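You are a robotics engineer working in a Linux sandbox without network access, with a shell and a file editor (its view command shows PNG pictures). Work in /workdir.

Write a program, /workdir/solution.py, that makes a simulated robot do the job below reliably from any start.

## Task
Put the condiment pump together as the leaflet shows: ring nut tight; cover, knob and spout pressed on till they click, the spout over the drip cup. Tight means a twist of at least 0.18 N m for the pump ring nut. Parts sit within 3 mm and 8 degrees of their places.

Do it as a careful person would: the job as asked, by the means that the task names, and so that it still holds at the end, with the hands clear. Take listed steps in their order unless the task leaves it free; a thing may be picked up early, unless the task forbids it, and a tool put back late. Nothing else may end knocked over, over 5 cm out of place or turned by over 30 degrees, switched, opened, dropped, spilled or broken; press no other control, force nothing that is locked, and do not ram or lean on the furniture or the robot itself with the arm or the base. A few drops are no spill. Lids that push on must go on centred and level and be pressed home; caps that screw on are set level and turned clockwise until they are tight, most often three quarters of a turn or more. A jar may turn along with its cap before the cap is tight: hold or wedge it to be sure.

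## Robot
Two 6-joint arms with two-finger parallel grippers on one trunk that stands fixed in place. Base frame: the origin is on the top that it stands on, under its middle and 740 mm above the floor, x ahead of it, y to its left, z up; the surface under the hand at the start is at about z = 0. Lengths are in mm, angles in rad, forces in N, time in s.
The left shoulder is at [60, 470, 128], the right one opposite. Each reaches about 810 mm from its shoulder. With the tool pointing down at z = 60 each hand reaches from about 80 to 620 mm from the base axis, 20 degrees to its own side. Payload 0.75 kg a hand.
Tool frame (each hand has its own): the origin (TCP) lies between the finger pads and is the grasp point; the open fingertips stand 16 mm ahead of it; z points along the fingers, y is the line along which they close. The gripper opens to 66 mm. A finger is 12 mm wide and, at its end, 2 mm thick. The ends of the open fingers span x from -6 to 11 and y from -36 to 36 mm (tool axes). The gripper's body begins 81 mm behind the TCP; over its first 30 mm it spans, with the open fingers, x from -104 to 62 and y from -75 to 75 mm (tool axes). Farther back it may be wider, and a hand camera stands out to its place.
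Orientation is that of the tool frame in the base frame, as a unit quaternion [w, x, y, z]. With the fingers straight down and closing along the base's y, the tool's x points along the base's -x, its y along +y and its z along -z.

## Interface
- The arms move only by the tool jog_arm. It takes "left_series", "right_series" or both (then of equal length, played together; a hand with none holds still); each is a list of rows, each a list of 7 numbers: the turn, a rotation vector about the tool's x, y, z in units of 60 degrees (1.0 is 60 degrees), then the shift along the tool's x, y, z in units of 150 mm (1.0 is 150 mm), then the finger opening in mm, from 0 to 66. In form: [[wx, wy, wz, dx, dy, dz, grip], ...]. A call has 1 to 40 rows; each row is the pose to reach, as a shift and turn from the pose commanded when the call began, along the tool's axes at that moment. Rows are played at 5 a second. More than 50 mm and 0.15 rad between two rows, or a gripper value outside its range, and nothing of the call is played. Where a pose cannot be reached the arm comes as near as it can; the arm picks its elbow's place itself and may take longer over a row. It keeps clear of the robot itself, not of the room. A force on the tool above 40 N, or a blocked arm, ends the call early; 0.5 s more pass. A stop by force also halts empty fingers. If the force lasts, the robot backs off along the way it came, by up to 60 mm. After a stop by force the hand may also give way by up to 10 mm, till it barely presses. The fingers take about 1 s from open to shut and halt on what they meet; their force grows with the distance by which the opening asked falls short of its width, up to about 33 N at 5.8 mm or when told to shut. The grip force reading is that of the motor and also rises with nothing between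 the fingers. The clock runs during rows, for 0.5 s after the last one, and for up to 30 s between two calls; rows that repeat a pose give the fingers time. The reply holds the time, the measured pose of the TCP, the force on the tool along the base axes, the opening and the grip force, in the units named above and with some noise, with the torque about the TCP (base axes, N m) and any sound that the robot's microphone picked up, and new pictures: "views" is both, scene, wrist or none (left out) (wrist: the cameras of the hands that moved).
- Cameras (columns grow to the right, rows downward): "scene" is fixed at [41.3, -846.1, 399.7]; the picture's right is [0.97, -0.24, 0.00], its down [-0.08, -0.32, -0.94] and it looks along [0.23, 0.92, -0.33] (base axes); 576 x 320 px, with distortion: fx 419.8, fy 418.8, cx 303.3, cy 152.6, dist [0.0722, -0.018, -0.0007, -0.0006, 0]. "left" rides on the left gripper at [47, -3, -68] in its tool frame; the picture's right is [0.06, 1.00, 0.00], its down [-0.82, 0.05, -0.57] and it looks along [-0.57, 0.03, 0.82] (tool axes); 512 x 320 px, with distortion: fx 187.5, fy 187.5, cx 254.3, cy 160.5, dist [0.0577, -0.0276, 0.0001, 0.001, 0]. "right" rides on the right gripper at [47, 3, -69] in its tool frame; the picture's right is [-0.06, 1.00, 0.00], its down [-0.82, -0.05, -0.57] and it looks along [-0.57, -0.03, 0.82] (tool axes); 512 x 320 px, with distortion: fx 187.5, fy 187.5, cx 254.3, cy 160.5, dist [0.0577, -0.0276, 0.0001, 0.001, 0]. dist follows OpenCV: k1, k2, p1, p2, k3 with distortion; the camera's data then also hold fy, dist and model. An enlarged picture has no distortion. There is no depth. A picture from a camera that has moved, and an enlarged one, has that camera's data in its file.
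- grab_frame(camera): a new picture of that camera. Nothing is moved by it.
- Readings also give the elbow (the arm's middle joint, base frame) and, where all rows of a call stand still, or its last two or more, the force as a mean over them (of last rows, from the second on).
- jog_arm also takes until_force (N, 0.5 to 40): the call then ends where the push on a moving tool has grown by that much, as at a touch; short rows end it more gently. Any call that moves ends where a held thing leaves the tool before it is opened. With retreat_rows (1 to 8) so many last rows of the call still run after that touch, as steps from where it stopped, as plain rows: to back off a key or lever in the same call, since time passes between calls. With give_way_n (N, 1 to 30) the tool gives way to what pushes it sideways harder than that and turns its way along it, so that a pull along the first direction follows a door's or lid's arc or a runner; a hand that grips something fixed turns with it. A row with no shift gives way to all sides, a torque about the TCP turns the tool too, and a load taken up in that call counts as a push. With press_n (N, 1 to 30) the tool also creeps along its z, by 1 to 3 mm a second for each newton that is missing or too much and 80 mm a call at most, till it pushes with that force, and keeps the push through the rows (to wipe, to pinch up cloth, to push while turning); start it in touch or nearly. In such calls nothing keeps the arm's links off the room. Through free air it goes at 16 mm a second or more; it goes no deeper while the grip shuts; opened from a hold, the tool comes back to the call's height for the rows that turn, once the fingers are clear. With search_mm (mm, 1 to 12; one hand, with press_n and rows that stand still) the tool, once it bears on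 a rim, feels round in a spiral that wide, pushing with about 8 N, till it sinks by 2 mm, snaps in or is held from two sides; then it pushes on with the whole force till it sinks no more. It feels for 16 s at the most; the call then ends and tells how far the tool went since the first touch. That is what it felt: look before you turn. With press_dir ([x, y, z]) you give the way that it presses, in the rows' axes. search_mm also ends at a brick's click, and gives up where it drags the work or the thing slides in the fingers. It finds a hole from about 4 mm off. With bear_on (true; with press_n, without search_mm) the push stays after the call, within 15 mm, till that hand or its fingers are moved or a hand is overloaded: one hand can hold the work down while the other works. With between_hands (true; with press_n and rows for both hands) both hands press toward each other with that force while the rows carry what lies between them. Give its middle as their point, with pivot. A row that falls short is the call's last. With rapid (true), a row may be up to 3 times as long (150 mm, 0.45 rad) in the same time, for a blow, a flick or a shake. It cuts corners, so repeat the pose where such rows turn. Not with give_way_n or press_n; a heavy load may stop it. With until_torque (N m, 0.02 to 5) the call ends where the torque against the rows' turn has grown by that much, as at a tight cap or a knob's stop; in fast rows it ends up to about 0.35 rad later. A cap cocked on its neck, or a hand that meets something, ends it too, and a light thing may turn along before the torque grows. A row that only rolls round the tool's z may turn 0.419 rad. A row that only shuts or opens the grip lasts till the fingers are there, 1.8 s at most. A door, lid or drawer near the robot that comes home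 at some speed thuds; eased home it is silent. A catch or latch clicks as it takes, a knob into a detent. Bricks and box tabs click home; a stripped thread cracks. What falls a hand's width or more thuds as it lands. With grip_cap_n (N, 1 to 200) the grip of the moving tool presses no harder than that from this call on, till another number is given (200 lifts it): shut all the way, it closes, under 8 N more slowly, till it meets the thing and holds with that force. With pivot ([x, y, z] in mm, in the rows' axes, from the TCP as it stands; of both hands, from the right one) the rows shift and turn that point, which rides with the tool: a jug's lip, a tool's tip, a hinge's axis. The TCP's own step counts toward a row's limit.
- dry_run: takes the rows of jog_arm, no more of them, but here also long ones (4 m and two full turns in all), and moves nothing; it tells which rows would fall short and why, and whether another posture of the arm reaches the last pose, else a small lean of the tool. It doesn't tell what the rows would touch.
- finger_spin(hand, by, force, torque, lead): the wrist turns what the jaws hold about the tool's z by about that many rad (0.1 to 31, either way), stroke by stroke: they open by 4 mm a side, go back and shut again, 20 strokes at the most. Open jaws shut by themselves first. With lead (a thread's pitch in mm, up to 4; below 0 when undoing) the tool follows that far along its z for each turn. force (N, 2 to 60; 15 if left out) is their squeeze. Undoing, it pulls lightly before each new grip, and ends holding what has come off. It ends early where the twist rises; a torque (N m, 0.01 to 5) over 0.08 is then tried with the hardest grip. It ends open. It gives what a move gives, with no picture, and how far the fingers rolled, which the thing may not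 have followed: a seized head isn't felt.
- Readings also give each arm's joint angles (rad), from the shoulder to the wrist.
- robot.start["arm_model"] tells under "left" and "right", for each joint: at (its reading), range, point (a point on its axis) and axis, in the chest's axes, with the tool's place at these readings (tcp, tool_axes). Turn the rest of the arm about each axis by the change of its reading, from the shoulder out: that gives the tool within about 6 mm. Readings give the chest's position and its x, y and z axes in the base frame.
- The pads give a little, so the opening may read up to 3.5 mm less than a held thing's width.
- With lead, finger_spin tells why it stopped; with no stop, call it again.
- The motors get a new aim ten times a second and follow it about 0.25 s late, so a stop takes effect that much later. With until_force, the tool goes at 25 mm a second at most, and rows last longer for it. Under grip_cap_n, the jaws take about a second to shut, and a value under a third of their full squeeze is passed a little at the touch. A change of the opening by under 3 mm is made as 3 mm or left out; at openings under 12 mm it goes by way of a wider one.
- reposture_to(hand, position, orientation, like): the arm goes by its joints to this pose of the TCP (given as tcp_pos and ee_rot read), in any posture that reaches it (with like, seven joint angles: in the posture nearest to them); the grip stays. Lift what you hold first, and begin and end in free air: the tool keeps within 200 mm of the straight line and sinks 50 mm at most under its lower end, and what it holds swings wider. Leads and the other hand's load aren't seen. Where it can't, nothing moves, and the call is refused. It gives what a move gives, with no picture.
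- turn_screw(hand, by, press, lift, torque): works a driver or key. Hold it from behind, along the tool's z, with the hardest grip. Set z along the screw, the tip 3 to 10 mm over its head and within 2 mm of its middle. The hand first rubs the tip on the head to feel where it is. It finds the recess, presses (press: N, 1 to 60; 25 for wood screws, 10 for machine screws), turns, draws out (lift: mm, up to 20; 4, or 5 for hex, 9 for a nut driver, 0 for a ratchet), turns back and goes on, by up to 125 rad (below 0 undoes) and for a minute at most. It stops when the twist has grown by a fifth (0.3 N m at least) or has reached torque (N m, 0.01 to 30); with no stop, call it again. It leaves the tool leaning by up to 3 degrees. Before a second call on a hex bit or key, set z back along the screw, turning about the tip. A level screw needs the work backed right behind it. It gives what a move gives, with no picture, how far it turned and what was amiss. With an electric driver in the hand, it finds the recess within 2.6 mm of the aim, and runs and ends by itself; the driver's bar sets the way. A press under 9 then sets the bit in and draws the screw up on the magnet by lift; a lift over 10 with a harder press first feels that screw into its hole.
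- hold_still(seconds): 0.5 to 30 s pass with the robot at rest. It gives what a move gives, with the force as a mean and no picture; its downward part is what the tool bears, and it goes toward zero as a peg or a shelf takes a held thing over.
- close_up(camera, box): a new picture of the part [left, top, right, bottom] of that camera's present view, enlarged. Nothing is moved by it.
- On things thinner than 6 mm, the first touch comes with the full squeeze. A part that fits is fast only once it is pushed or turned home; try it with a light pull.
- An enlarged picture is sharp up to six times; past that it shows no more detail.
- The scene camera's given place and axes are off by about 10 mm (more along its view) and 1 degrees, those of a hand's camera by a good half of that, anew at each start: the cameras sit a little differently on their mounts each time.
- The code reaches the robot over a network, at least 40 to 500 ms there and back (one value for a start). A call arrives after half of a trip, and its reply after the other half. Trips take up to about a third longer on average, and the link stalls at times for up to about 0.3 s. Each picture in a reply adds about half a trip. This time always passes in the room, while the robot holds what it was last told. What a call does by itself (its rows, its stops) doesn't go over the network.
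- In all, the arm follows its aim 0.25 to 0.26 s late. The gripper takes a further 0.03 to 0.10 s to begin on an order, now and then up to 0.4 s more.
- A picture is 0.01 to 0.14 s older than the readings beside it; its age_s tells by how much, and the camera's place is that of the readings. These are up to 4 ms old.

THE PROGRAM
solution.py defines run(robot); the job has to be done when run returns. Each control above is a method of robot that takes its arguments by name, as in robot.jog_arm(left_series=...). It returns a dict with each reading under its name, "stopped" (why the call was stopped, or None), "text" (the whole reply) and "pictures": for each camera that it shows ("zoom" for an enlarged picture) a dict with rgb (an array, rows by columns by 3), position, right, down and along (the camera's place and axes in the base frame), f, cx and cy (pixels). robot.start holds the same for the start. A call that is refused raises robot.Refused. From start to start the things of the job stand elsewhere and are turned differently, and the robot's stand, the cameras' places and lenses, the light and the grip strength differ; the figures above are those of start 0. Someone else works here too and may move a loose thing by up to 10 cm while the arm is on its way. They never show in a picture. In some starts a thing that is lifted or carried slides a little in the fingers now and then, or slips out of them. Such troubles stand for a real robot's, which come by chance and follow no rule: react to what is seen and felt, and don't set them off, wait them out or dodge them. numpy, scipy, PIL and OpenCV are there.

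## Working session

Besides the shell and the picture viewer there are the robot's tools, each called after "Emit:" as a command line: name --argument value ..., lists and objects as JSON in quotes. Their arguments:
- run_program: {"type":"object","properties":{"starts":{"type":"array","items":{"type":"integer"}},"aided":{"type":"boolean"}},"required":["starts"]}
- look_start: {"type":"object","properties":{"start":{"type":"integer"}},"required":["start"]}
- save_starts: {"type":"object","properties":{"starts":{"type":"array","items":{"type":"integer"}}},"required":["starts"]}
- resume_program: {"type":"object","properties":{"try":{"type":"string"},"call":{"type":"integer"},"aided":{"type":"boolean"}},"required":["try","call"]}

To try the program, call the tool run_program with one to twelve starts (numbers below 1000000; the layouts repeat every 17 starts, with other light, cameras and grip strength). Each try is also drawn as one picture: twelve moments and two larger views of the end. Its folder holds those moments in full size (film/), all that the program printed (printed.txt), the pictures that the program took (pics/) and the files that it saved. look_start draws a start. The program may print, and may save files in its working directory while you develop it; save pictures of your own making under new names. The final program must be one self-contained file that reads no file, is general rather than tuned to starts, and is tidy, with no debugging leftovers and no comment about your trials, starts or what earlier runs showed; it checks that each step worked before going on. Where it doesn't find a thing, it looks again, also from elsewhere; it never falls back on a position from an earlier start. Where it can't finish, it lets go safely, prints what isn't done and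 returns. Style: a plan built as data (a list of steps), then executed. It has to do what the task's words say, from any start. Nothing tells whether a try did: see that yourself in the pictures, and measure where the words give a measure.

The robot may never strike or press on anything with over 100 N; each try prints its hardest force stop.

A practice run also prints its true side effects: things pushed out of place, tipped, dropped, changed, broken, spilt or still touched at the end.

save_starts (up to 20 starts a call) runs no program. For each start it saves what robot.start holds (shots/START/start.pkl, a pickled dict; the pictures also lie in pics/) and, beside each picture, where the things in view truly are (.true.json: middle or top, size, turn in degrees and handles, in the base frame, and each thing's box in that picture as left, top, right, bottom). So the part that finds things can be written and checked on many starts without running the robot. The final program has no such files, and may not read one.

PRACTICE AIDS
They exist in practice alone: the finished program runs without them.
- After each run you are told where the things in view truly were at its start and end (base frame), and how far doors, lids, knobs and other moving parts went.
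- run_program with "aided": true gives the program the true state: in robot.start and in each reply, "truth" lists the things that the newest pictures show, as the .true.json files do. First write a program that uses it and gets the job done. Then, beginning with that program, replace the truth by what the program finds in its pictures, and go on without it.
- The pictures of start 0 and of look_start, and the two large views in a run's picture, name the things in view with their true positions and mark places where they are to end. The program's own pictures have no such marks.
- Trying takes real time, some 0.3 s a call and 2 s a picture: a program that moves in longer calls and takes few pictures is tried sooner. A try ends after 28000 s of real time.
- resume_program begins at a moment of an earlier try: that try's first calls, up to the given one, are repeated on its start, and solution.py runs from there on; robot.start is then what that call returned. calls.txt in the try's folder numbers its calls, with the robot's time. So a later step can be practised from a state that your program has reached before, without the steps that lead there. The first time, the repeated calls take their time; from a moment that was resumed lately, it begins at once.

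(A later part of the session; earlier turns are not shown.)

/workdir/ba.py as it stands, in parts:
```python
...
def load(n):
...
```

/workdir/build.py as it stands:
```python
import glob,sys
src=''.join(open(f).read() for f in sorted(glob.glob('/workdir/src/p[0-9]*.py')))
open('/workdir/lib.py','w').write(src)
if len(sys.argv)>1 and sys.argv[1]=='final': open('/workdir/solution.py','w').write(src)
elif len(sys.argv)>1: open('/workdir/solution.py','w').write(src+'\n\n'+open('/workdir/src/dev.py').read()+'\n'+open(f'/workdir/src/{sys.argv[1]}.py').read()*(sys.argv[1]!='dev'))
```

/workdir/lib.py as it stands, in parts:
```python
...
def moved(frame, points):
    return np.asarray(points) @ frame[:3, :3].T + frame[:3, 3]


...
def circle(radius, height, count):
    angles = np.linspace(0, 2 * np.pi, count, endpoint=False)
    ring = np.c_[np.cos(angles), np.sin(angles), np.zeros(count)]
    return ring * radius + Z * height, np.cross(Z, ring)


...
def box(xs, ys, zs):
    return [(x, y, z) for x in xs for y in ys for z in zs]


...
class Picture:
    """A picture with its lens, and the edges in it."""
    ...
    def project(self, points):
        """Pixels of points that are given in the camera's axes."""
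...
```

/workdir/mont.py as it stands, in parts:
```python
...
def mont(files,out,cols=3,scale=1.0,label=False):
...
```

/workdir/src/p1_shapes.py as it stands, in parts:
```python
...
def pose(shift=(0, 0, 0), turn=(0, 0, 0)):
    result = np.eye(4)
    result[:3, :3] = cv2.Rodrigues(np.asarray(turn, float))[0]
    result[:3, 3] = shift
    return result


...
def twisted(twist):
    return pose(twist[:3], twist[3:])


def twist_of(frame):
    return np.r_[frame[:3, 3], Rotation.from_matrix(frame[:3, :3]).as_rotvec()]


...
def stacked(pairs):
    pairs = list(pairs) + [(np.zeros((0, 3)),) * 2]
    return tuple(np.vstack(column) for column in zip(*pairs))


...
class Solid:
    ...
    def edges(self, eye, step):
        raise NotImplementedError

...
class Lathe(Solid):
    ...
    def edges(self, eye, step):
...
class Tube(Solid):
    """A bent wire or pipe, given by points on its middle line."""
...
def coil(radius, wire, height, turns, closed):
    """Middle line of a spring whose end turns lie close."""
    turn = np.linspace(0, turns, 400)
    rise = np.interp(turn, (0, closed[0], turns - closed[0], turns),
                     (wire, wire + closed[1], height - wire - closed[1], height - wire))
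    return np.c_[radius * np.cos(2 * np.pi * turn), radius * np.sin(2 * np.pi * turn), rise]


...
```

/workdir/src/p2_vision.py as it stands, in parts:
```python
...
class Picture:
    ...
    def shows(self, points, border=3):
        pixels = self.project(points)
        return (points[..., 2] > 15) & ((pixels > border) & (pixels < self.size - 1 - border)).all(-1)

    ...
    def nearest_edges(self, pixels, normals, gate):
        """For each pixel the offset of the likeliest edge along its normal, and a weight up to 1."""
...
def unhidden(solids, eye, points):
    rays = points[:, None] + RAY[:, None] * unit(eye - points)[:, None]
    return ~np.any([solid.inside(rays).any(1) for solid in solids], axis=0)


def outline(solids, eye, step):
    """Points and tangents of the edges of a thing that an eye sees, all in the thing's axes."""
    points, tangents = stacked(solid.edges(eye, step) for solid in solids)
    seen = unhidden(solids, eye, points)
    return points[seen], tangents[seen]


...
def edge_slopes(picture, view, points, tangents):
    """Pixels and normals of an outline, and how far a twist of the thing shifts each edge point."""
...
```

```bash
cd /workdir; cat src/p2_vision.py; cat base0.py; cat kin.py
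```

```text
# ---------------------------------------------------------------- pictures

def sample(image, pixels):
    pixels = pixels.astype(np.float32)
    return cv2.remap(image, pixels[..., 0], pixels[..., 1], cv2.INTER_LINEAR)


def camera_pose(data):
    result = pose(data["position"])
    result[:3, :3] = Rotation.from_matrix(np.c_[data["right"], data["down"], data["along"]]).as_matrix()
    return result


class Picture:
    """A picture with its lens, and the edges in it."""
    DIRECTIONS = 8

    def __init__(self, data):
        self.rgb = data["rgb"]
        self.size = np.array(self.rgb.shape[1::-1])
        self.focal = np.array([data["f"], data.get("fy", data["f"])])
        self.middle = np.array([data["cx"], data["cy"]])
        self.distortion = data.get("dist")
        self.maps = {}

    def project(self, points):
        """Pixels of points that are given in the camera's axes."""
        flat = points[..., :2] / np.maximum(points[..., 2:], 1)
        if self.distortion is not None:
            k1, k2, p1, p2, _ = self.distortion
            square = np.minimum((flat ** 2).sum(-1, keepdims=True), 2.8)
            mixed = 2 * flat @ (p2, p1)
            flat = flat * (1 + k1 * square + k2 * square ** 2 + mixed[..., None]) + square * (p2, p1)
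        return flat * self.focal + self.middle

    def shows(self, points, border=3):
        pixels = self.project(points)
        return (points[..., 2] > 15) & ((pixels > border) & (pixels < self.size - 1 - border)).all(-1)

    def normals(self, points, tangents):
        pixels = self.project(points)
        return pixels, unit(self.project(points + 0.05 * tangents) - pixels)[..., ::-1] * (-1, 1)

    @cached_property
    def gradients(self):
        smooth = cv2.GaussianBlur(self.rgb.astype(np.float32), (0, 0), 1.0)
        return [cv2.Sobel(smooth, -1, *order, scale=1 / 8) for order in ((1, 0), (0, 1))]

    @cached_property
    def faint(self):
        """Edge strength that just stands out from the grain."""
        return max(2.0, 2.2 * float(np.quantile(norm(self.gradients[0][::3, ::3], axis=-1), 0.4)))

    @staticmethod
    def strength(dx, dy, nx, ny):
        across, along = dx * nx + dy * ny, dy * nx - dx * ny
        size = [np.sqrt(np.einsum("...i,...i", part, part)) for part in (across, along)]
        return np.maximum(size[0] - 0.6 * size[1], 0)

    def nearest_edges(self, pixels, normals, gate):
        """For each pixel the offset of the likeliest edge along its normal, and a weight up to 1."""
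        reach = int(2.5 * gate) + 3
        offsets = np.arange(-reach, reach + 1)
        places = pixels[:, None] + offsets[:, None] * normals[:, None]
        profile = self.strength(*[sample(g, places) for g in self.gradients], *normals.T[:, :, None, None])
        before, peak, after = profile[:, :-2], profile[:, 1:-1], profile[:, 2:]
        exact = offsets[1:-1] + np.clip((before - after) / np.minimum(before - 2 * peak + after, -1e-6) / 2, -1, 1)
        weight = ((peak >= before) & (peak > after)) * peak ** 2 / (peak ** 2 + self.faint ** 2)
        weight = weight * np.exp(-0.5 * (exact / gate) ** 2)
        best = np.arange(len(pixels)), weight.argmax(1)
        return exact[best], weight[best]

    def edge_map(self, slack):
        """For each direction, how surely such an edge runs within slack pixels of each pixel."""
        if slack not in self.maps:
            if slack == 0:
                angles = np.arange(self.DIRECTIONS) * np.pi / self.DIRECTIONS
                layers = [self.strength(*self.gradients, float(np.cos(a)), float(np.sin(a))) ** 2 for a in angles]
                layers = [layer / (layer + (2 * self.faint) ** 2) for layer in layers]
            else:
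                disc = cv2.getStructuringElement(cv2.MORPH_ELLIPSE, (2 * (slack // 2) + 1,) * 2)
                layers = [cv2.GaussianBlur(cv2.dilate(layer, disc), (0, 0), 0.5 * slack) for layer in self.edge_map(0)]
            self.maps[slack] = np.array(layers, np.float32)
        return self.maps[slack]

    def support(self, points, tangents, slack):
        """Mean edge support of outlines (one in each row of points) with the given tangents."""
        normals = self.normals(points[len(points) // 2], tangents)[1]
        layer = np.round(np.arctan2(normals[:, 1], normals[:, 0]) * self.DIRECTIONS / np.pi).astype(int)
        pixels = self.project(points) + 0.5
        within = np.clip(pixels, 0, self.size - 1)
        cells = within.astype(int)
        values = self.edge_map(slack)[layer % self.DIRECTIONS, cells[..., 1], cells[..., 0]]
        return np.where((pixels == within).all(-1), values, 0.1).mean(-1)


# ---------------------------------------------------------------- matching an outline

RAY = np.r_[np.arange(0.8, 8, 0.9), np.arange(8, 150, 2.5)]


def unhidden(solids, eye, points):
    rays = points[:, None] + RAY[:, None] * unit(eye - points)[:, None]
    return ~np.any([solid.inside(rays).any(1) for solid in solids], axis=0)


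def outline(solids, eye, step):
    """Points and tangents of the edges of a thing that an eye sees, all in the thing's axes."""
    points, tangents = stacked(solid.edges(eye, step) for solid in solids)
    seen = unhidden(solids, eye, points)
    return points[seen], tangents[seen]


@dataclass
class Match:
    """A thing's pose as a picture shows it: a twist from the expected pose, and what backs it."""
    twist: np.ndarray
    information: np.ndarray
    pull: np.ndarray
    quality: float
    merit: float


def edge_slopes(picture, view, points, tangents):
    """Pixels and normals of an outline, and how far a twist of the thing shifts each edge point."""
    seen = moved(view, points)
    pixels, normals = picture.normals(seen, tangents @ view[:3, :3].T)
    depth = np.maximum(seen[:, 2:], 1)
    slope = np.c_[normals, -(normals * seen[:, :2] / depth).sum(1)] * picture.focal[0] / depth @ view[:3, :3]
    return pixels, normals, np.c_[slope, np.cross(points, slope)]


def refine(picture, view, points, tangents, covariance, twist, gates):
    """Pull an outline onto the nearest edges, within ever narrower gates."""
    stiffness = inv(covariance)
    for gate in gates:
        pixels, normals, slopes = edge_slopes(picture, view @ twisted(twist), points, tangents)
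        offsets, weights = picture.nearest_edges(pixels, normals, gate)
        information = slopes.T @ (slopes * weights[:, None]) / gate ** 2
        pull = slopes.T @ (weights * offsets) / gate ** 2
        step = np.linalg.solve(information + stiffness, pull - stiffness @ twist)
        pull = pull + information @ twist
        twist = twist_of(twisted(twist) @ twisted(step))
    quality = weights.mean()
    return Match(twist, information, pull, quality, quality - 0.004 * twist @ stiffness @ twist)


def likely_twists(picture, view, points, tangents, covariance, width):
    """The few best places of an outline that may lie width pixels off, by a random search."""
    random = np.random.default_rng(0)
    few = slice(None, None, len(points) // 90 + 1)
    points, tangents = points[few], tangents[few] @ view[:3, :3].T
    root = np.linalg.cholesky(covariance)
    best, scale, count = np.zeros((1, 6)), 1.3, 2500
    while True:
        draws = np.vstack([best, best[random.integers(len(best), size=count)] + scale * random.normal(size=(count, 6))])
        draws[len(draws) // 2] = best[0]
        twists = draws @ root.T
        placed = points @ Rotation.from_rotvec(twists[:, 3:]).as_matrix().transpose(0, 2, 1) + twists[:, None, :3]
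        slack = int(2 ** np.clip(np.round(np.log2(width * scale / 4)), 0, 4))
        merit = picture.support(moved(view, placed), tangents, slack) - 0.003 * (draws ** 2).sum(1)
        best = draws[np.argsort(-merit)[:40]]
        scale, count = scale * 0.45, 1200
        if width * scale < 2:
            return best[[0, 2, 6, 15, 35]] @ root.T


def match(picture, view, visible, covariance):
    """Find a thing near its expected pose view; visible gives its outline for a pose."""
    points, tangents = visible(view)
    if len(points) < 12:
        return None
    slopes = edge_slopes(picture, view, points, tangents)[2]
    width = np.sqrt(((slopes @ covariance) * slopes).sum(1).mean())
    starts = [np.zeros(6)]
    if width > 2:
        starts += list(likely_twists(picture, view, points, tangents, covariance, width))
    best = max((refine(picture, view, points, tangents, covariance, start, (3, 2, 1.5, 1.2)) for start in starts),
               key=lambda found: found.merit)
    points, tangents = visible(view @ twisted(best.twist))
    if len(points) < 12:
        return None
    return refine(picture, view, points, tangents, covariance, best.twist, (1.5, 1.2, 1.2, 1.2))
import numpy as np, cv2, pickle, time
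from scipy.spatial.transform import Rotation as Rot
def quat(q): return Rot.from_quat([q[1],q[2],q[3],q[0]]).as_matrix()
DOWN=np.diag([-1.,1,-1])
def rz(d): return Rot.from_euler('z',d,degrees=True).as_matrix()
def ry(d): return Rot.from_euler('y',d,degrees=True).as_matrix()
def rx(d): return Rot.from_euler('x',d,degrees=True).as_matrix()
class B:
    def __init__(s,robot):
        s.robot=robot; s.r=robot.start; s.grip={'left':66,'right':66}; s.log=[]
    def pose(s,h): return np.array(s.r[h+'_tcp_pos'],float),quat(s.r[h+'_ee_rot'])
    def rel(s,h,dp,w,step=30,hold=0,**k):
        n=int(max(1,np.ceil(np.linalg.norm(dp)/step),np.ceil(np.linalg.norm(w)/0.13)))
        rows=[[*(w*(i+1)/n/(np.pi/3)),*(dp*(i+1)/n/150),s.grip[h]] for i in range(n)]
        rows+=[rows[-1]]*hold
        s.r=s.robot.jog_arm(**{h+'_series':[[float(x) for x in r] for r in rows]},**k)
        return s.r
    def go(s,h,p,R,**k):
        p0,R0=s.pose(h)
        return s.rel(h,R0.T@(np.array(p)-p0),Rot.from_matrix(R0.T@R).as_rotvec(),**k)
    def snap(s,cam,box=None,tag=''):
        r=s.robot.grab_frame(camera=cam) if box is None else s.robot.close_up(camera=cam,box=box)
        p=list(r['pictures'].values())[0]
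        s.log.append(dict(tag=tag,cam=cam,pic=p,r={k:v for k,v in s.r.items() if k!='pictures'},truth=r.get('truth')))
        return p
    def save(s): pickle.dump(s.log,open('log.pkl','wb'))
from vis0 import *
from scipy.optimize import least_squares
D=pickle.load(open('v/ba.pkl','rb'))
J6=[0,1,3,4,5,6]
class Kin:
    def __init__(s,m):
        s.at=np.array(m['at'])[J6]; s.pt=np.array(m['point'])[J6]+[0,0,128]; s.ax=unit(np.array(m['axis'])[J6])
        u,_,vt=np.linalg.svd(np.array(m['tool_axes']).T); s.T=frame(np.array(m['tcp'])+[0,0,128],u@vt)
    def fk(s,q,full=False):
        T=np.eye(4); A=[];P=[]
        for a,p,d in zip(s.ax,s.pt,q-s.at):
            A.append(T[:3,:3]@a); P.append(app(T,p)); R=rotv(a*d); T=T@frame(p-R@p,R)
        return (T@s.T,np.array(A),np.array(P)) if full else T@s.T
if __name__=='__main__':
  for n,(am,O,V) in D.items():
    for h in('left','right'):
        K=Kin(am[h]); W=[v for v in V if v['cam']==h and v['score']>.55]
        Q=np.array([v['r'][h+'_joint angles'] for v in W])[:,J6]
        Tr=[frame(v['r'][h+'_tcp_pos'],quat(v['r'][h+'_ee_rot'])) for v in W]
        e=np.array([untwist(inv(K.fk(q))@T) for q,T in zip(Q,Tr)])
        m=np.array([untwist(inv(T)@v['T0']) for v,T in zip(W,Tr)]); M=twist(m.mean(0))
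        sc=np.array([1,1,1,57.3,57.3,57.3])
        if n==13: print(n,h,len(W),'fk-read',e.std(0)*sc,'mount',m.mean(0),m.std(0)*sc,'meas sd',np.median([np.sqrt(np.diag(v['C'])) for v in W],0)*sc)
        Tt=[frame([0,0,-2.2])@v['T'] for v in W]
        def tau(q):
            T,A,P=K.fk(q,True); cs=[(P[1]+P[2])/2,(P[2]+P[4])/2,app(T,[-10,0,-110])]; ms=[.8,.9,.9]; first=[1,2,5]
            return np.array([sum(m*np.cross(c-P[j],[0,0,-9.81e-3])@A[j] for c,m,f in zip(cs,ms,first) if j<=f) for j in range(6)])
        TA=np.array([tau(q) for q in Q])
        for name,feat in (('off',[]),('grav',[TA]),('grav+lin',[TA,Q-Q.mean(0)]),('grav+sin',[TA,np.sin(Q),np.cos(Q)]),('grav+sin2',[TA,np.sin(Q),np.cos(Q),np.sin(2*Q),np.cos(2*Q)])):
            def res(x,raw=False):
                dq=x[6:12]+sum(f*x[12+6*i:18+6*i] for i,f in enumerate(feat))+0*Q
                r=np.array([untwist(inv(K.fk(q+d)@inv(K.fk(q)) @v['T0']@twist(x[:6]))@T) for q,d,v,T in zip(Q,dq,W,Tt)])
                return r if raw else np.r_[(r/[.5,.5,.5,.002,.002,.002]).ravel(),x[:3]/5,x[3:6]/.01,x[6:]/.05]
            x=least_squares(res,np.zeros(12+6*len(feat)),loss='soft_l1').x
            print(n,h,name.ljust(9),res(x,True).std(0)*sc,'mount',x[:6]*sc,'off',x[6:12]*57.3,x[12:24]*57.3 if len(feat)<3 else '')
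```

View /workdir/start0/pics/000_scene.png

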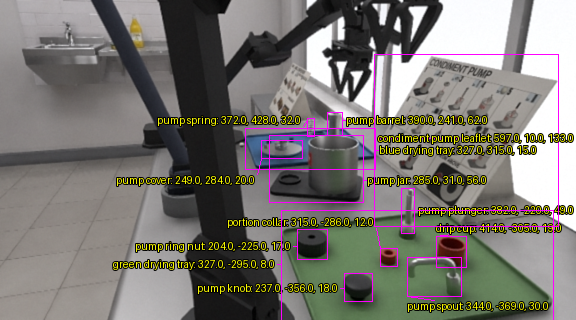

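```bash
cd /workdir; ls v runs runs/006_start4 shots/0 shots/0/pics; cat mont.py; python3 -c "
import pickle,numpy as np
L=pickle.load(open('runs/006_start4/log.pkl','rb'))
print(len(L)); print([(i,l['tag'],l['cam']) for i,l in enumerate(L)][:60])
s=pickle.load(open('runs/006_start4/start.pkl','rb'))
print(s.keys()); print(s['arm_model']); print(s['truth'] if 'truth' in s else None)
"
```

```text
runs:
002_start1
003_start10
004_start0
004_start13
004_start5
004_start9
005_start11
005_start4
005_start5
006_start13
006_start4
006_start5
007_start12
007_start3
008_start3
009_start12
010_start11

runs/006_start4:
calls.txt
film
film.png
log.pkl
pics
printed.txt
solution.py
start.pkl

shots/0:
pics
start.pkl

shots/0/pics:
000_left.json
000_left.png
000_left.true.json
000_right.json
000_right.png
000_right.true.json
000_scene.json
000_scene.png
000_scene.true.json

v:
T13.pkl
a.png
b.png
ba.pkl
scenes0.png
scenes1.png
import sys,cv2,numpy as np
def mont(files,out,cols=3,scale=1.0,label=False):
    ims=[cv2.imread(f) if isinstance(f,str) else f for f in files]
    h=max(i.shape[0] for i in ims); w=max(i.shape[1] for i in ims)
    o=[]
    for f,i in zip(files,ims):
        c=np.zeros((h,w,3),np.uint8); c[:i.shape[0],:i.shape[1]]=i
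        if scale!=1: c=cv2.resize(c,None,fx=scale,fy=scale,interpolation=cv2.INTER_AREA if scale<1 else cv2.INTER_CUBIC)
        if label and isinstance(f,str): cv2.putText(c,f.split('/')[-1][:-4],(3,14),0,0.5,(0,255,255),1)
        o.append(c)
    while len(o)%cols: o.append(np.zeros_like(o[0]))
    cv2.imwrite(out,np.vstack([np.hstack(o[j:j+cols]) for j in range(0,len(o),cols)]))
if __name__=='__main__':
    mont(sys.argv[4:],sys.argv[1],int(sys.argv[2]),float(sys.argv[3]),True)
217
[(0, 'wide', 'left'), (1, np.str_('cover'), 'left'), (2, np.str_('spring'), 'left'), (3, np.str_('barrel'), 'left'), (4, 'wide', 'left'), (5, np.str_('jar'), 'left'), (6, np.str_('spring'), 'left'), (7, np.str_('barrel'), 'left'), (8, 'wide', 'left'), (9, np.str_('barrel'), 'left'), (10, 'wide', 'left'), (11, np.str_('jar'), 'left'), (12, np.str_('barrel'), 'left'), (13, np.str_('cover'), 'left'), (14, 'wide', 'left'), (15, np.str_('barrel'), 'left'), (16, np.str_('cover'), 'left'), (17, 'wide', 'left'), (18, np.str_('spring'), 'left'), (19, np.str_('barrel'), 'left'), (20, np.str_('cover'), 'left'), (21, 'wide', 'left'), (22, np.str_('spring'), 'left'), (23, np.str_('cover'), 'left'), (24, np.str_('barrel'), 'left'), (25, 'wide', 'left'), (26, np.str_('cover'), 'left'), (27, np.str_('barrel'), 'left'), (28, np.str_('spring'), 'left'), (29, 'wide', 'left'), (30, np.str_('cover'), 'left'), (31, np.str_('barrel'), 'left'), (32, 'wide', 'left'), (33, np.str_('cover'), 'left'), (34, np.str_('spring'), 'left'), (35, np.str_('barrel'), 'left'), (36, 'wide', 'left'), (37, np.str_('cover'), 'left'), (38, np.str_('barrel'), 'left'), (39, np.str_('spring'), 'left'), (40, 'wide', 'left'), (41, np.str_('barrel'), 'left'), (42, 'wide', 'left'), (43, np.str_('barrel'), 'left'), (44, np.str_('cover'), 'left'),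 (45, 'wide', 'left'), (46, np.str_('barrel'), 'left'), (47, np.str_('jar'), 'left'), (48, np.str_('spring'), 'left'), (49, 'wide', 'left'), (50, np.str_('cover'), 'left'), (51, np.str_('barrel'), 'left'), (52, np.str_('spring'), 'left'), (53, 'wide', 'left'), (54, np.str_('spring'), 'left'), (55, np.str_('barrel'), 'left'), (56, 'wide', 'left'), (57, np.str_('spring'), 'left'), (58, np.str_('cover'), 'left'), (59, np.str_('barrel'), 'left')]
dict_keys(['stopped', 'text', 'time_s', 'left_tcp_pos', 'left_ee_rot', 'left_contact_force', 'left_wrist_torque', 'left_finger_gap', 'left_gripper_force', 'left_joint angles', 'left_elbow', 'right_tcp_pos', 'right_ee_rot', 'right_contact_force', 'right_wrist_torque', 'right_finger_gap', 'right_gripper_force', 'right_joint angles', 'right_elbow', 'chest position', 'chest axes', 'truth', 'pictures', 'arm_model'])
{'left': {'at': [1.10514, 0.6175, 0.0, 0.66846, 0.00262, 1.87431, 1.09868], 'range': [[-3.05433, 3.05433], [-1.81514, 1.22173], [0.0, 0.0], [0.03491, 3.10669], [-3.05433, 3.05433], [-1.8326, 2.19911], [-3.05433, 3.05433]], 'point': [[60.0, 470.0, -48.0], [60.0, 470.0, 0.0], [60.0, 470.0, 0.0], [159.8, 271.4, 210.2], [246.0, 99.9, 266.4], [289.1, 14.2, 294.5], [288.0, 15.8, 189.7]], 'axis': [[0.0, 0.0, -1.0], [0.8935, 0.4491, 0.0], [0.0, 0.0, 0.0], [0.8935, 0.4491, 0.0], [-0.431, 0.8575, -0.281], [0.8938, 0.4484, -0.0025], [0.0106, -0.0156, 0.9998]], 'slides': [False, False, False, False, False, False, False], 'tcp': [287.1, 17.3, 94.7], 'tool_axes': [[-0.9999, 0.0063, 0.0099], [0.0065, 0.9999, 0.0155], [-0.0098, 0.0156, -0.9998]]}, 'right': {'at': [0.625, -0.21939, 0.0, 1.39365, -0.00087, 1.97955, 0.62221], 'range': [[-3.05433, 3.05433], [-1.81514, 1.22173], [0.0, 0.0], [0.03491, 3.10669], [-3.05433, 3.05433], [-1.8326, 2.19911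], [-3.05433, 3.05433]], 'point': [[60.0, -470.0, -48.0], [60.0, -470.0, 0.0], [60.0, -470.0, 0.0], [54.2, -474.2, 305.8], [203.8, -366.3, 383.1], [278.6, -312.3, 421.7], [277.6, -313.1, 316.9]], 'axis': [[0.0, 0.0, 1.0], [-0.5851, 0.811, 0.0], [0.0, 0.0, 0.0], [-0.5851, 0.811, 0.0], [0.7481, 0.5397, 0.3863], [-0.5848, 0.8112, -0.0008], [-0.0094, -0.0078, -0.9999]], 'slides': [False, False, False, False, False, False, False], 'tcp': [276.8, -313.9, 221.9], 'tool_axes': [[-1.0, -0.0016, 0.0086], [-0.0017, 1.0, -0.0078], [-0.0086, -0.0078, -0.9999]]}}
[{'name': 'pump jar', 'centre': [337.0, -45.0, 56.0], 'size': [130.0, 200.0, 112.0], 'yaw': -79.0, 'tilt': 0, 'foot_top_z': [0.0, 112.0]}, {'name': 'pump barrel', 'centre': [451.0, 316.0, 62.0], 'size': [37.0, 37.0, 115.0], 'yaw': 5.0, 'tilt': 0, 'foot_top_z': [4.0, 119.0]}, {'name': 'valve ball', 'centre': [204.0, 390.0, 11.0], 'size': [14.0, 14.0, 14.0], 'yaw': -145.0, 'tilt': 0, 'foot_top_z': [4.0, 18.0]}, {'name': 'pump spring', 'centre': [287.0, 435.0, 32.0], 'size': [20.0, 19.0, 55.0], 'yaw': 30.0, 'tilt': 0, 'foot_top_z': [4.0, 59.0]}, {'name': 'pump plunger', 'centre': [382.0, -220.0, 49.0], 'size': [21.0, 21.0, 90.0], 'yaw': 90.0, 'tilt': 0, 'foot_top_z': [4.0, 94.0]}, {'name': 'portion collar', 'centre': [294.0, -261.0, 12.0], 'size': [25.0, 25.0, 16.0], 'yaw': -153.0, 'tilt': 0, 'foot_top_z': [4.0, 20.0]}, {'name': 'drip cup', 'centre': [447.0, -402.0, 19.0], 'size': [41.0, 41.0, 30.0], 'yaw': -31.0, 'tilt': 0, 'foot_top_z': [4.0, 34.0]}, {'name': 'pump cover', 'centre': [219.0, 290.0, 20.0], 'size': [116.0, 116.0, 32.0], 'yaw': -90.0, 'tilt': 0, 'foot_top_z': [4.0, 36.0]}, {'name': 'pump ring nut', 'centre': [240.0, -196.0, 17.0], 'size': [51.0, 51.0, 25.0], 'yaw': -48.0, 'tilt': 0, 'foot_top_z': [4.0, 29.0]}, {'name':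 'pump knob', 'centre': [207.0, -327.0, 18.0], 'size': [40.0, 40.0, 27.0], 'yaw': -2.0, 'tilt': 0, 'foot_top_z': [4.0, 31.0]}, {'name': 'pump spout', 'centre': [344.0, -369.0, 30.0], 'size': [19.0, 72.0, 58.0], 'yaw': -110.0, 'tilt': 9, 'foot_top_z': [-4.0, 65.0]}, {'name': 'condiment pump leaflet', 'centre': [597.0, 10.0, 133.0], 'size': [420.0, 193.0, 265.0], 'yaw': -90.0, 'tilt': 0, 'foot_top_z': [0.0, 265.0]}, {'name': 'green drying tray', 'centre': [327.0, -295.0, 8.0], 'size': [280.0, 330.0, 16.0], 'yaw': -90.0, 'tilt': 0, 'foot_top_z': [0.0, 16.0]}, {'name': 'blue drying tray', 'centre': [327.0, 315.0, 15.0], 'size': [280.0, 330.0, 30.0], 'yaw': -90.0, 'tilt': 0, 'foot_top_z': [0.0, 30.0]}]
```

```bash
cd /workdir; python3 -c "
import pickle,numpy as np
D=pickle.load(open('v/ba.pkl','rb'))
for n,(am,O,V) in D.items():
    print(n,type(O),len(V)); 
    print({k:(type(v).__name__) for k,v in V[0].items()})
    for k,v in O.items(): print(k, np.round(v[:3,3],1) if hasattr(v,'shape') else type(v))
    break
L=pickle.load(open('runs/006_start4/log.pkl','rb'))
from collections import Counter
print(Counter((str(l['tag']),l['cam']) for l in L))
print({k:(v if k!='rgb' else v.shape) for k,v in L[1]['pic'].items()})
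print({k:(v if k!='rgb' else v.shape) for k,v in L[0]['pic'].items()})
"; sed -n 1,40p ba2.py; cat runs/006_start4/solution.py
```

```text
13 <class 'dict'> 52
{'cam': 'str', 'r': 'dict', 'T0': 'ndarray', 'T': 'ndarray', 'H': 'ndarray', 'score': 'float64', 'C': 'ndarray'}
jar [292.2  27.7   0. ]
barrel [424.1 414.7   4. ]
plunger [ 382.  -219.9    4. ]
collar [ 277.9 -378.7    4. ]
cup [ 373.9 -313.9    4. ]
cover [232.1 268.7   3.9]
nut [ 236.1 -204.9    4. ]
knob [ 224.  -277.9    4. ]
green [ 326.9 -294.4    0. ]
blue [326.7 314.6   0. ]
Counter({('wide', 'left'): 26, ('wide', 'right'): 26, ('barrel', 'left'): 25, ('cover', 'left'): 19, ('spring', 'left'): 15, ('plunger', 'right'): 15, ('nut', 'right'): 13, ('cup', 'right'): 12, ('collar', 'right'): 12, ('spout', 'right'): 11, ('knob', 'right'): 8, ('jar', 'right'): 7, ('fingers', 'left'): 6, ('fingerz', 'left'): 6, ('fingers', 'right'): 6, ('fingerz', 'right'): 6, ('jar', 'left'): 4})
{'position': array([229.9, 410.3, 241.3]), 'right': array([0.549 , 0.8357, 0.0165]), 'down': array([ 0.604 , -0.4103,  0.6833]), 'along': array([ 0.5778, -0.3652, -0.73  ]), 'f': 328.3, 'cx': 449.6, 'cy': 295.7, 'age_s': 0.049, 'rgb': (320, 512, 3)}
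{'position': array([229.9, 410.2, 241.3]), 'right': array([0.549 , 0.8357, 0.0164]), 'down': array([ 0.604 , -0.4103,  0.6833]), 'along': array([ 0.5778, -0.3652, -0.73  ]), 'f': 187.5, 'cx': 254.3, 'cy': 160.5, 'fy': 187.5, 'dist': array([ 0.0577, -0.0276,  0.0001,  0.001 ,  0.    ]), 'model': 'radial', 'age_s': 0.035, 'rgb': (320, 512, 3)}
from ba import *
runs={n:load(n) for n in (13,5,4)}
for n,(st,O,V) in runs.items():
    for v in V: coarse(v,O); refine(v,O,(4,3,2,1.5,1.2),True); refine(v,O,(1,.7))
O0={n:{k:T.copy() for k,T in r[1].items()} for n,r in runs.items()}
idx={};N=0
def slot(k,m):
    global N
    idx[k]=N; N+=m
for n,(st,O,V) in runs.items():
    for i,v in enumerate(V): slot((n,i),6)
    for k in O: slot((n,k),6)
for k,ss in SH.items():
    for j,s in enumerate(ss): slot((k,j),2*len(s.prof)+2 if isinstance(s,Turned) else 4)
P0={(k,j):s.prof.copy() for k,ss in SH.items() for j,s in enumerate(ss) if isinstance(s,Turned)}
for sg in (1.2,1,.8,.6,.5,.4,.4,.4):
    H=np.zeros((N,N)); b=np.zeros(N); cnt=np.zeros(N)
    def prior(i,sig,r): 
        j=i+np.arange(len(sig)); w=1/np.array(sig)**2; H[j,j]+=w; b[j]+=w*r
    for n,(st,O,V) in runs.items():
        for k in O: prior(idx[n,k],[.3,.3,.05]+([.03]*2 if k=='plunger' else [1e-4]*2)+[.005],-untwist(inv(O0[n][k])@O[k]))
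        for i,v in enumerate(V):
            prior(idx[n,i],[10]*3+[.06]*3,-untwist(inv(v['T0'])@v['T']))
            if v['score']<.5: continue
            for tag,pic in v['pics']:
                s=max(1.2,sg*pic.f[0]/187.5)
                for k,P,Pc,uv,nn,M in points(v,pic,O,O):
                    d,w=match(pic,uv,nn,s); g=dpix(pic,Pc,nn); go=g@(inv(v['T'])@O[k])[:3,:3]
                    w=w/s**2*(.15 if k in('green','blue') else .5 if tag=='wide' else 1)
                    cols=[np.c_[-g,np.cross(g,Pc)],np.c_[go,np.cross(P,go)]]; ii=[idx[n,i]+np.arange(6),idx[n,k]+np.arange(6)]
                    for j,sh in enumerate(SH[k]):
                        m=M[:,0]==j; r=np.nonzero(m)[0]
                        if isinstance(sh,Turned):
                            J=np.zeros((len(P),2*len(sh.prof)+2)); gr=go[r,0]*np.cos(M[r,4])+go[r,1]*np.sin(M[r,4])
                            for kk,u in((M[r,1].astype(int),1-M[r,3]),(M[r,2].astype(int),M[r,3])):
                                np.add.at(J,(r,2*kk),gr*u); np.add.at(J,(r,2*kk+1),go[r,2]*u)
                            J[r,-2:]=go[r,:2]
                        else:
                            J=np.zeros((len(P),4)); e=np.abs(np.abs(P[r,:2])-sh.half)<1e-6
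                            J[r,:2]=go[r,:2]*np.sign(P[r,:2])*e; J[r,2]=go[r,2]*(P[r,2]==sh.zs[0]); J[r,3]=go[r,2]*(P[r,2]==sh.zs[1])
import numpy as np, cv2, pickle, time
from scipy.spatial.transform import Rotation as Rot
def quat(q): return Rot.from_quat([q[1],q[2],q[3],q[0]]).as_matrix()
DOWN=np.diag([-1.,1,-1])
def rz(d): return Rot.from_euler('z',d,degrees=True).as_matrix()
def ry(d): return Rot.from_euler('y',d,degrees=True).as_matrix()
def rx(d): return Rot.from_euler('x',d,degrees=True).as_matrix()
class B:
    def __init__(s,robot):
        s.robot=robot; s.r=robot.start; s.grip={'left':66,'right':66}; s.log=[]
    def pose(s,h): return np.array(s.r[h+'_tcp_pos'],float),quat(s.r[h+'_ee_rot'])
    def rel(s,h,dp,w,step=30,hold=0,**k):
        n=int(max(1,np.ceil(np.linalg.norm(dp)/step),np.ceil(np.linalg.norm(w)/0.13)))
        rows=[[*(w*(i+1)/n/(np.pi/3)),*(dp*(i+1)/n/150),s.grip[h]] for i in range(n)]
        rows+=[rows[-1]]*hold
        s.r=s.robot.jog_arm(**{h+'_series':[[float(x) for x in r] for r in rows]},**k)
        return s.r
    def go(s,h,p,R,**k):
        p0,R0=s.pose(h)
        return s.rel(h,R0.T@(np.array(p)-p0),Rot.from_matrix(R0.T@R).as_rotvec(),**k)
    def snap(s,cam,box=None,tag=''):
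        r=s.robot.grab_frame(camera=cam) if box is None else s.robot.close_up(camera=cam,box=box)
        p=list(r['pictures'].values())[0]
        s.log.append(dict(tag=tag,cam=cam,pic=p,r={k:v for k,v in s.r.items() if k!='pictures'},truth=r.get('truth')))
        return p
    def save(s): pickle.dump(s.log,open('log.pkl','wb'))
def proj(p,X):
    d=np.array(X)-p['position']; z=d@p['along']
    return np.array([p['cx']+p['f']*(d@p['right'])/z,p['cy']+p['f']*(d@p['down'])/z]),z
def run(robot):
    b=B(robot); rng=np.random.default_rng(1)
    T={t['name'].split()[-1]:t for t in robot.start['truth']}
    pickle.dump(robot.start,open('start.pkl','wb'))
    home={'left':[300,330,260],'right':[300,-330,260]}
    for h in home: b.go(h,home[h],DOWN)
    for h,s,names in (('left',1,['barrel','cover','spring','jar']),('right',-1,['cup','nut','collar','knob','plunger','spout','jar'])):
        for i in range(26):
            p=np.array([rng.uniform(170,380),s*rng.uniform(0,400),rng.uniform(165,260)])
            if h=='right' and p[1]<-120: p[2]-=40
            aim=np.array([360,s*240,0])-p
            yaw=np.degrees(np.arctan2(aim[1],aim[0]))+rng.uniform(-25,25)
            rad=np.degrees(np.arctan2(p[1]-s*470,p[0]-60))
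            yaw=rad+np.clip((yaw-rad+180)%360-180,-150,150)
            R=rz(yaw)@DOWN@ry(rng.uniform(-15,8))@rx(rng.uniform(-10,10))
            p0,R0=b.pose(h)
            y0=np.degrees(np.arctan2(-R0[1,0],-R0[0,0])); r0=np.degrees(np.arctan2(p0[1]-s*470,p0[0]-60)); y0=r0+(y0-r0+180)%360-180
            b.go(h,(p0+p)/2+[0,0,20],rz((y0+yaw)/2)@DOWN)
            b.go(h,p,R,hold=2)
            w=b.snap(h,None,'wide')
            k=0
            for n in rng.permutation(names):
                if n not in T: continue
                u,z=proj(w,T[n]['centre'])
                if z<50 or not(20<u[0]<492 and 5<u[1]<300): continue
                if u[1]>125 and abs(u[0]-254)>50+(u[1]-125)*0.4: continue
                hh=min(150,max(T[n]['size'])*187/z*0.6+22); ww=hh*1.6
                c=[np.clip(u[0],ww,512-ww),np.clip(u[1],hh,320-hh)]
                b.snap(h,[int(c[0]-ww),int(c[1]-hh),int(c[0]+ww),int(c[1]+hh)],n); k+=1
                if k==3: break
        p0,R0=b.pose(h)
        y0=np.degrees(np.arctan2(-R0[1,0],-R0[0,0])); r0=np.degrees(np.arctan2(p0[1]-s*470,p0[0]-60)); y0=r0+(y0-r0+180)%360-180
        b.go(h,(p0+home[h])/2,rz(y0/2)@DOWN)
        b.go(h,home[h],DOWN)
        for g in (66,50,37,25,14,0):
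            b.grip[h]=g; b.rel(h,np.zeros(3),np.zeros(3),hold=2); b.snap(h,None,'fingers'); b.snap(h,[154,80,354,205],'fingerz')
        b.grip[h]=66; b.rel(h,np.zeros(3),np.zeros(3))
    b.save()
```

```bash
cd /workdir; cat > off.py <<'EOF'
import os; os.environ['OMP_NUM_THREADS']='1'
from lib import *
import pickle, mont
D=pickle.load(open('v/ba.pkl','rb'))
NAMES={'pump jar':'jar','pump barrel':'barrel','valve ball':'ball','pump spring':'spring','pump plunger':'plunger','portion collar':'collar','drip cup':'cup','pump cover':'cover','pump ring nut':'nut','pump knob':'knob','pump spout':'spout','green drying tray':'green tray','blue drying tray':'blue tray'}
def views(n):
    """(tag, hand, Picture, true camera pose, score, reading)"""
    L=pickle.load(open(f'runs/006_start{n}/log.pkl','rb')); am,O,V=D[n]; i=-1; out=[]
    for l in L:
        if l['tag']=='wide': i+=1
        if str(l['tag']).startswith('finger'): continue
        out.append((str(l['tag']),l['cam'],l['pic'],V[i]['T'],V[i]['score'],l['r']))
    return out
def truth(n):
    return {NAMES[t['name']]:t for t in pickle.load(open(f'runs/006_start{n}/start.pkl','rb'))['truth'] if t['name'] in NAMES}
def draw(img,pic,pts,col,s=1):
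    for u in pic.project(pts): cv2.circle(img,(int(round((u[0]+.5)*s*8-4)),int(round((u[1]+.5)*s*8-4))),6,col,-1,cv2.LINE_AA,3)
def crop(pic,pts,size=300,ptsets=(),m=0.25):
    u=pic.project(pts); c=(u.max(0)+u.min(0))/2; h=(u.max(0)-u.min(0)).max()*(0.5+m); s=size/2/h
    A=np.array([[s,0,size/2-s*c[0]],[0,s,size/2-s*c[1]]])
    im=cv2.warpAffine(pic.rgb[...,::-1].copy(),A,(size,size),flags=cv2.INTER_CUBIC)
    for P,col in ptsets:
        for v in pic.project(P)@A[:,:2].T+A[:,2]: cv2.circle(im,(int(v[0]*8),int(v[1]*8)),6,col,-1,cv2.LINE_AA,3)
    return im
EOF
python3 build.py; cat > t1.py <<'EOF'
from off import *
ims=[]
for n in (13,5,4):
    am,O,V=D[n]; T=truth(n); print(n,T['spout'],T['spring'])
    for want in ('spout','spring'):
        c=[]
        for tag,h,p,C,sc,r in views(n):
            if tag!=want or sc<.55: continue
            pic=Picture(p); ctr=np.array(T[want]['centre']); Pc=moved(inv(C),ctr+np.array(box((-25,25),(-25,25),(-25,25))))
            c.append((norm(C[:3,3]-ctr),crop(pic,Pc,330,m=0.05)))
        c.sort(key=lambda a:a[0]); ims+=[a[1] for a in c[:2]]
mont.mont(ims,'v/a.png',4)
EOF
rm -f v/a.png; python3 t1.py
```

```text
13 {'name': 'pump spout', 'centre': [344.0, -369.0, 30.0], 'size': [19.0, 72.0, 58.0], 'yaw': -110.0, 'tilt': 9, 'foot_top_z': [-4.0, 65.0]} {'name': 'pump spring', 'centre': [405.0, 320.0, 32.0], 'size': [20.0, 19.0, 55.0], 'yaw': -96.0, 'tilt': 0, 'foot_top_z': [4.0, 59.0]}
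5 {'name': 'pump spout', 'centre': [344.0, -369.0, 30.0], 'size': [19.0, 72.0, 58.0], 'yaw': -110.0, 'tilt': 9, 'foot_top_z': [-4.0, 65.0]} {'name': 'pump spring', 'centre': [293.0, 418.0, 32.0], 'size': [20.0, 19.0, 55.0], 'yaw': -149.0, 'tilt': 0, 'foot_top_z': [4.0, 59.0]}
4 {'name': 'pump spout', 'centre': [344.0, -369.0, 30.0], 'size': [19.0, 72.0, 58.0], 'yaw': -110.0, 'tilt': 9, 'foot_top_z': [-4.0, 65.0]} {'name': 'pump spring', 'centre': [287.0, 435.0, 32.0], 'size': [20.0, 19.0, 55.0], 'yaw': 30.0, 'tilt': 0, 'foot_top_z': [4.0, 59.0]}
```

View /workdir/v/a.png

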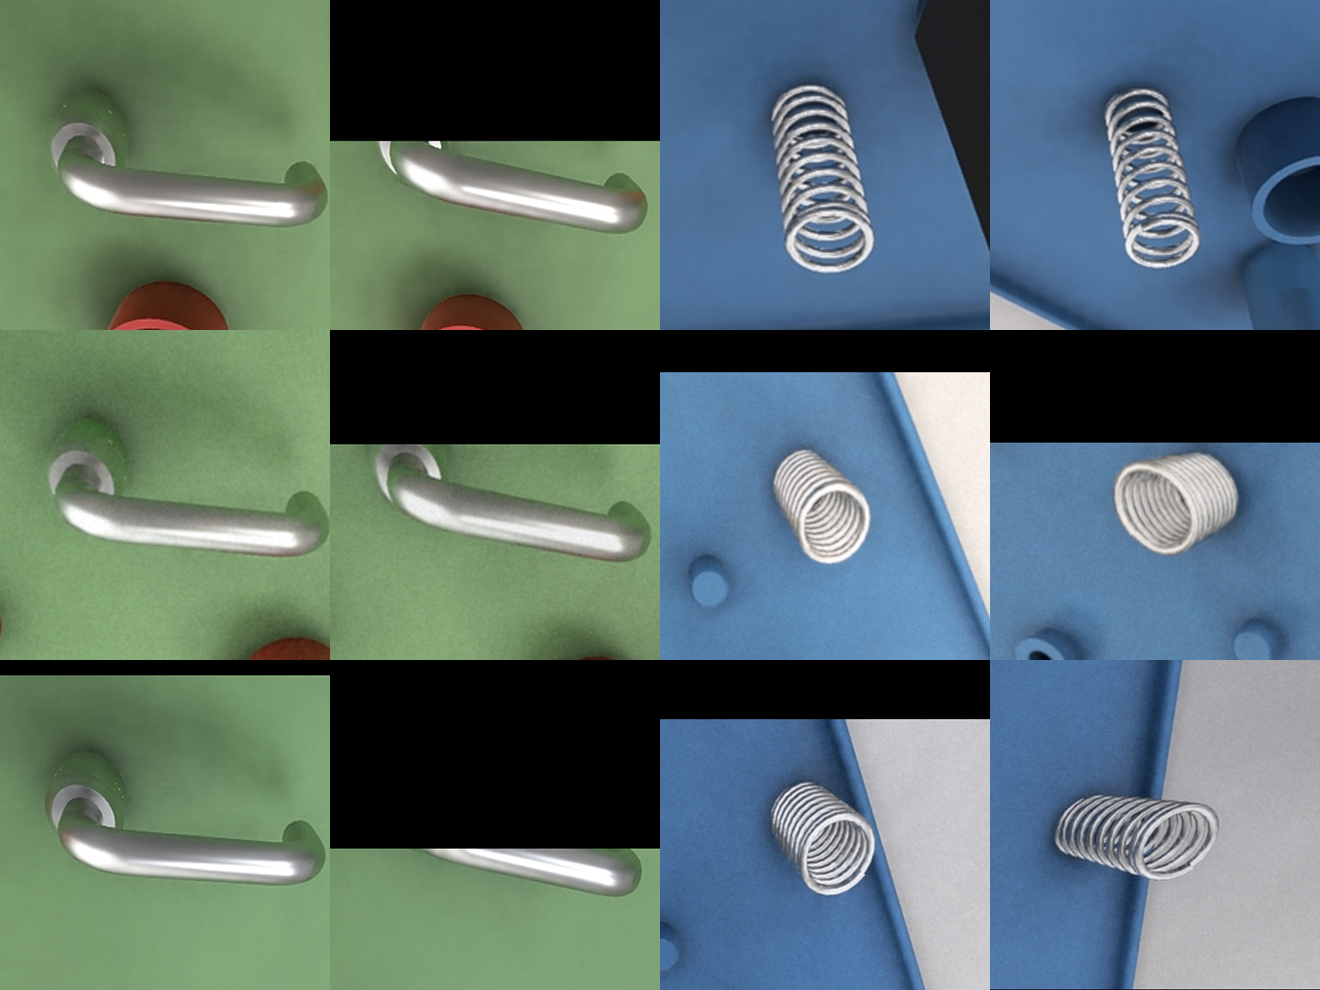

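```bash
cd /workdir; cat > fit.py <<'EOF'
from off import *
def fit(make,p0,psd,items,poses,posd,gates=(4,3,2,1.5,1.2,1.2,1.2),quiet=False):
    """items: (key, Picture, camera pose); poses: key->pose; mutated"""
    p=np.array(p0,float); keys=list(poses); N=len(p)+6*len(keys); P0={k:v.copy() for k,v in poses.items()}
    for gate in gates:
        H=np.zeros((N,N)); b=np.zeros(N); q=[]
        S=make(p); Sd=[make(p+1e-3*e) for e in np.eye(len(p))]
        for k,pic,C in items:
            view=inv(C)@poses[k]; eye=inv(view)[:3,3]
            P,Tn=stacked(s.edges(eye,1.0) for s in S); m=unhidden(S,eye,P)&pic.shows(moved(view,P))
            if m.sum()<10: continue
            Pd=[stacked(s.edges(eye,1.0) for s in ss)[0] for ss in Sd]
            if any(len(x)!=len(P) for x in Pd): continue
            px,nr,sl=edge_slopes(pic,view,P[m],Tn[m]); g=max(1.2,gate*max(1,pic.focal[0]/500)) if gate>1.2 else gate
            d,w=pic.nearest_edges(px,nr,g); q.append(w.mean())
            J=np.zeros((m.sum(),N)); i=len(p)+6*keys.index(k); J[:,i:i+6]=sl
            for j,x in enumerate(Pd): J[:,j]=((x[m]-P[m])*1e3*sl[:,:3]).sum(1)
            H+=J.T@(J*w[:,None])/g**2; b+=J.T@(w*d)/g**2
        W=1/np.r_[psd,np.tile(posd,len(keys))]**2
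        r=np.r_[p0-p,np.concatenate([-twist_of(inv(P0[k])@poses[k]) for k in keys])]
        x=np.linalg.solve(H+np.diag(W),b+W*r); p+=x[:len(p)]
        for j,k in enumerate(keys): poses[k]=poses[k]@twisted(x[len(p)+6*j:len(p)+6*j+6])
    if not quiet: print('q',np.round(np.mean(q),3),'p',p.round(2))
    return p,np.mean(q)
def show(S,items,poses,n=8,out='v/a.png',size=330,cols=4,m=.15):
    ims=[]
    for k,pic,C in items[:n]:
        view=inv(C)@poses[k]; P,_=outline(S,inv(view)[:3,3],1.0); Pc=moved(view,P)
        ims.append(crop(pic,Pc,size,[(Pc,(0,0,255))],m))
    if out: mont.mont(ims,out,cols)
    return ims
def gather(want,runs=(13,5,4)):
    it=[(n,Picture(p),C) for n in runs for tag,h,p,C,sc,r in views(n) if tag==want and sc>.55]
    return it
EOF
cat > t2.py <<'EOF'
from fit import *
np.set_printoptions(suppress=True,linewidth=150)
items=gather('spring'); print(len(items))
res=[]
for hand in (1,-1):
  for turns in (9,10):
    def make(p): 
        return [Tube(coil(p[0],p[1],p[2],p[3],(p[4],p[5]))*(1,hand,1),p[1])]
    for dy in (0,90,180,270):
        poses={n:pose(np.r_[truth(n)['spring']['centre'][:2],4],Z*(truth(n)['spring']['yaw']+dy)*DEG) for n in (13,5,4)}
        p,q=fit(make,np.array([8.7,1,55,turns,1,2]),[.3,.1,.3,.2,.3,1],items[::3],poses,[.4,.4,.1,.005,.005,.3],gates=(3,2,1.5,1.2),quiet=True)
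        print(hand,turns,dy,q.round(3),p.round(2),flush=True)
EOF
time python3 t2.py
```

```text
51
1 9 0 0.601 [ 8.72  0.97 55.32  8.98  1.07  3.06]
1 9 90 0.592 [ 8.78  0.94 55.03  9.04  0.99  1.71]
1 9 180 0.597 [ 8.73  0.98 55.26  8.98  0.87  1.72]
1 9 270 0.596 [ 8.73  1.01 55.24  9.    1.09  2.42]
1 10 0 0.603 [ 8.7   1.09 54.88 10.    1.01  1.53]
1 10 90 0.597 [ 8.73  1.   55.37 10.04  0.91  1.83]
1 10 180 0.646 [ 8.81  0.87 54.83  9.97  1.1   2.09]
1 10 270 0.625 [ 8.77  0.89 55.22  9.97  0.99  2.43]
-1 9 0 0.594 [ 8.74  0.99 55.36  8.98  1.06  2.77]
-1 9 90 0.598 [ 8.73  0.98 55.15  9.06  1.08  2.53]
-1 9 180 0.585 [ 8.71  0.99 55.1   8.96  1.03  2.24]
-1 9 270 0.586 [ 8.74  0.94 55.18  9.02  0.94  1.71]
-1 10 0 0.607 [ 8.71  0.94 55.23  9.99  1.03  2.33]
-1 10 90 0.593 [ 8.71  0.96 55.18 10.07  1.04  2.44]
-1 10 180 0.593 [ 8.75  0.97 55.09  9.97  0.95  1.69]
-1 10 270 0.583 [ 8.74  0.99 55.16 10.02  0.91  1.64]
real	0m3.069s
user	0m2.893s
sys	0m0.168s
```

```bash
cd /workdir; cat > t2.py <<'EOF'
from fit import *
np.set_printoptions(suppress=True,linewidth=150)
items=gather('spring'); print(len(items))
res=[]
def make(p): return [Tube(coil(p[0],p[1],p[2],p[3],(p[4],p[5])),p[1])]
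for turns in (8.5,9,9.5,10,10.5,11):
  for cl in ((.5,1),(.75,1.5),(1,2),(1,1),(1,3)):
    for dy in (0,90,180,270):
        poses={n:pose(np.r_[truth(n)['spring']['centre'][:2],4],Z*(truth(n)['spring']['yaw']+dy)*DEG) for n in (13,5,4)}
        p,q=fit(make,np.array([8.75,.9,55,turns,*cl]),[.3,.1,.3,.2,.3,1],items[::3],poses,[.4,.4,.1,.005,.005,.3],gates=(3,2,1.5,1.5,1.2,1.2),quiet=True)
        res.append((q,turns,cl,dy,p,poses))
res.sort(key=lambda a:-a[0])
for r in res[:6]: print(r[:5])
p,poses=res[0][4:]
p,q=fit(make,p,[.3,.1,.3,.2,.3,1],items,poses,[.4,.4,.1,.005,.005,.3],gates=(2,1.5,1.5,1.2,1.2,1,1,1))
for n in poses: print(twist_of(poses[n]).round(2),truth(n)['spring']['yaw'])
items.sort(key=lambda i:norm(i[2][:3,3]-poses[i[0]][:3,3]))
show(make(p),items,poses,6,size=440,cols=3,m=.05)
EOF
rm -f v/a.png; time python3 t2.py
```

```text
51
(np.float64(0.683909041117055), 9, (0.5, 1), 0, array([ 8.92336863,  0.74362206, 54.83406092,  9.05825979,  0.44246811,  0.77098775]))
(np.float64(0.6824748310370989), 10, (1, 1), 180, array([ 8.91351207,  0.77323006, 54.80764822,  9.97884756,  0.97590045,  1.11289752]))
(np.float64(0.6758341375721783), 9.5, (0.75, 1.5), 270, array([ 8.91005929,  0.7549886 , 54.8184304 ,  9.57408903,  0.77749253,  1.22307244]))
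(np.float64(0.6753593206818749), 9.5, (1, 3), 270, array([ 8.91797311,  0.75128344, 54.91855301,  9.58067842,  1.10465319,  3.26149166]))
(np.float64(0.67390859590856), 9.5, (1, 2), 270, array([ 8.91285392,  0.76329498, 54.82156421,  9.56597822,  0.87603126,  1.78113138]))
(np.float64(0.6706572939240968), 10, (1, 2), 180, array([ 8.91738294,  0.7793563 , 54.75874224,  9.97508838,  1.09994344,  2.03606057]))
q 0.64 p [ 8.96  0.76 54.81  9.03  0.33  0.22]
[405.25 319.81   4.16   0.     0.    -1.31] -96.0
[293.53 417.57   3.95  -0.01  -0.01  -2.62] -149.0
[287.3  434.56   4.1   -0.01   0.01   0.69] 30.0
real	0m29.104s
user	0m28.754s
sys	0m0.344s
```

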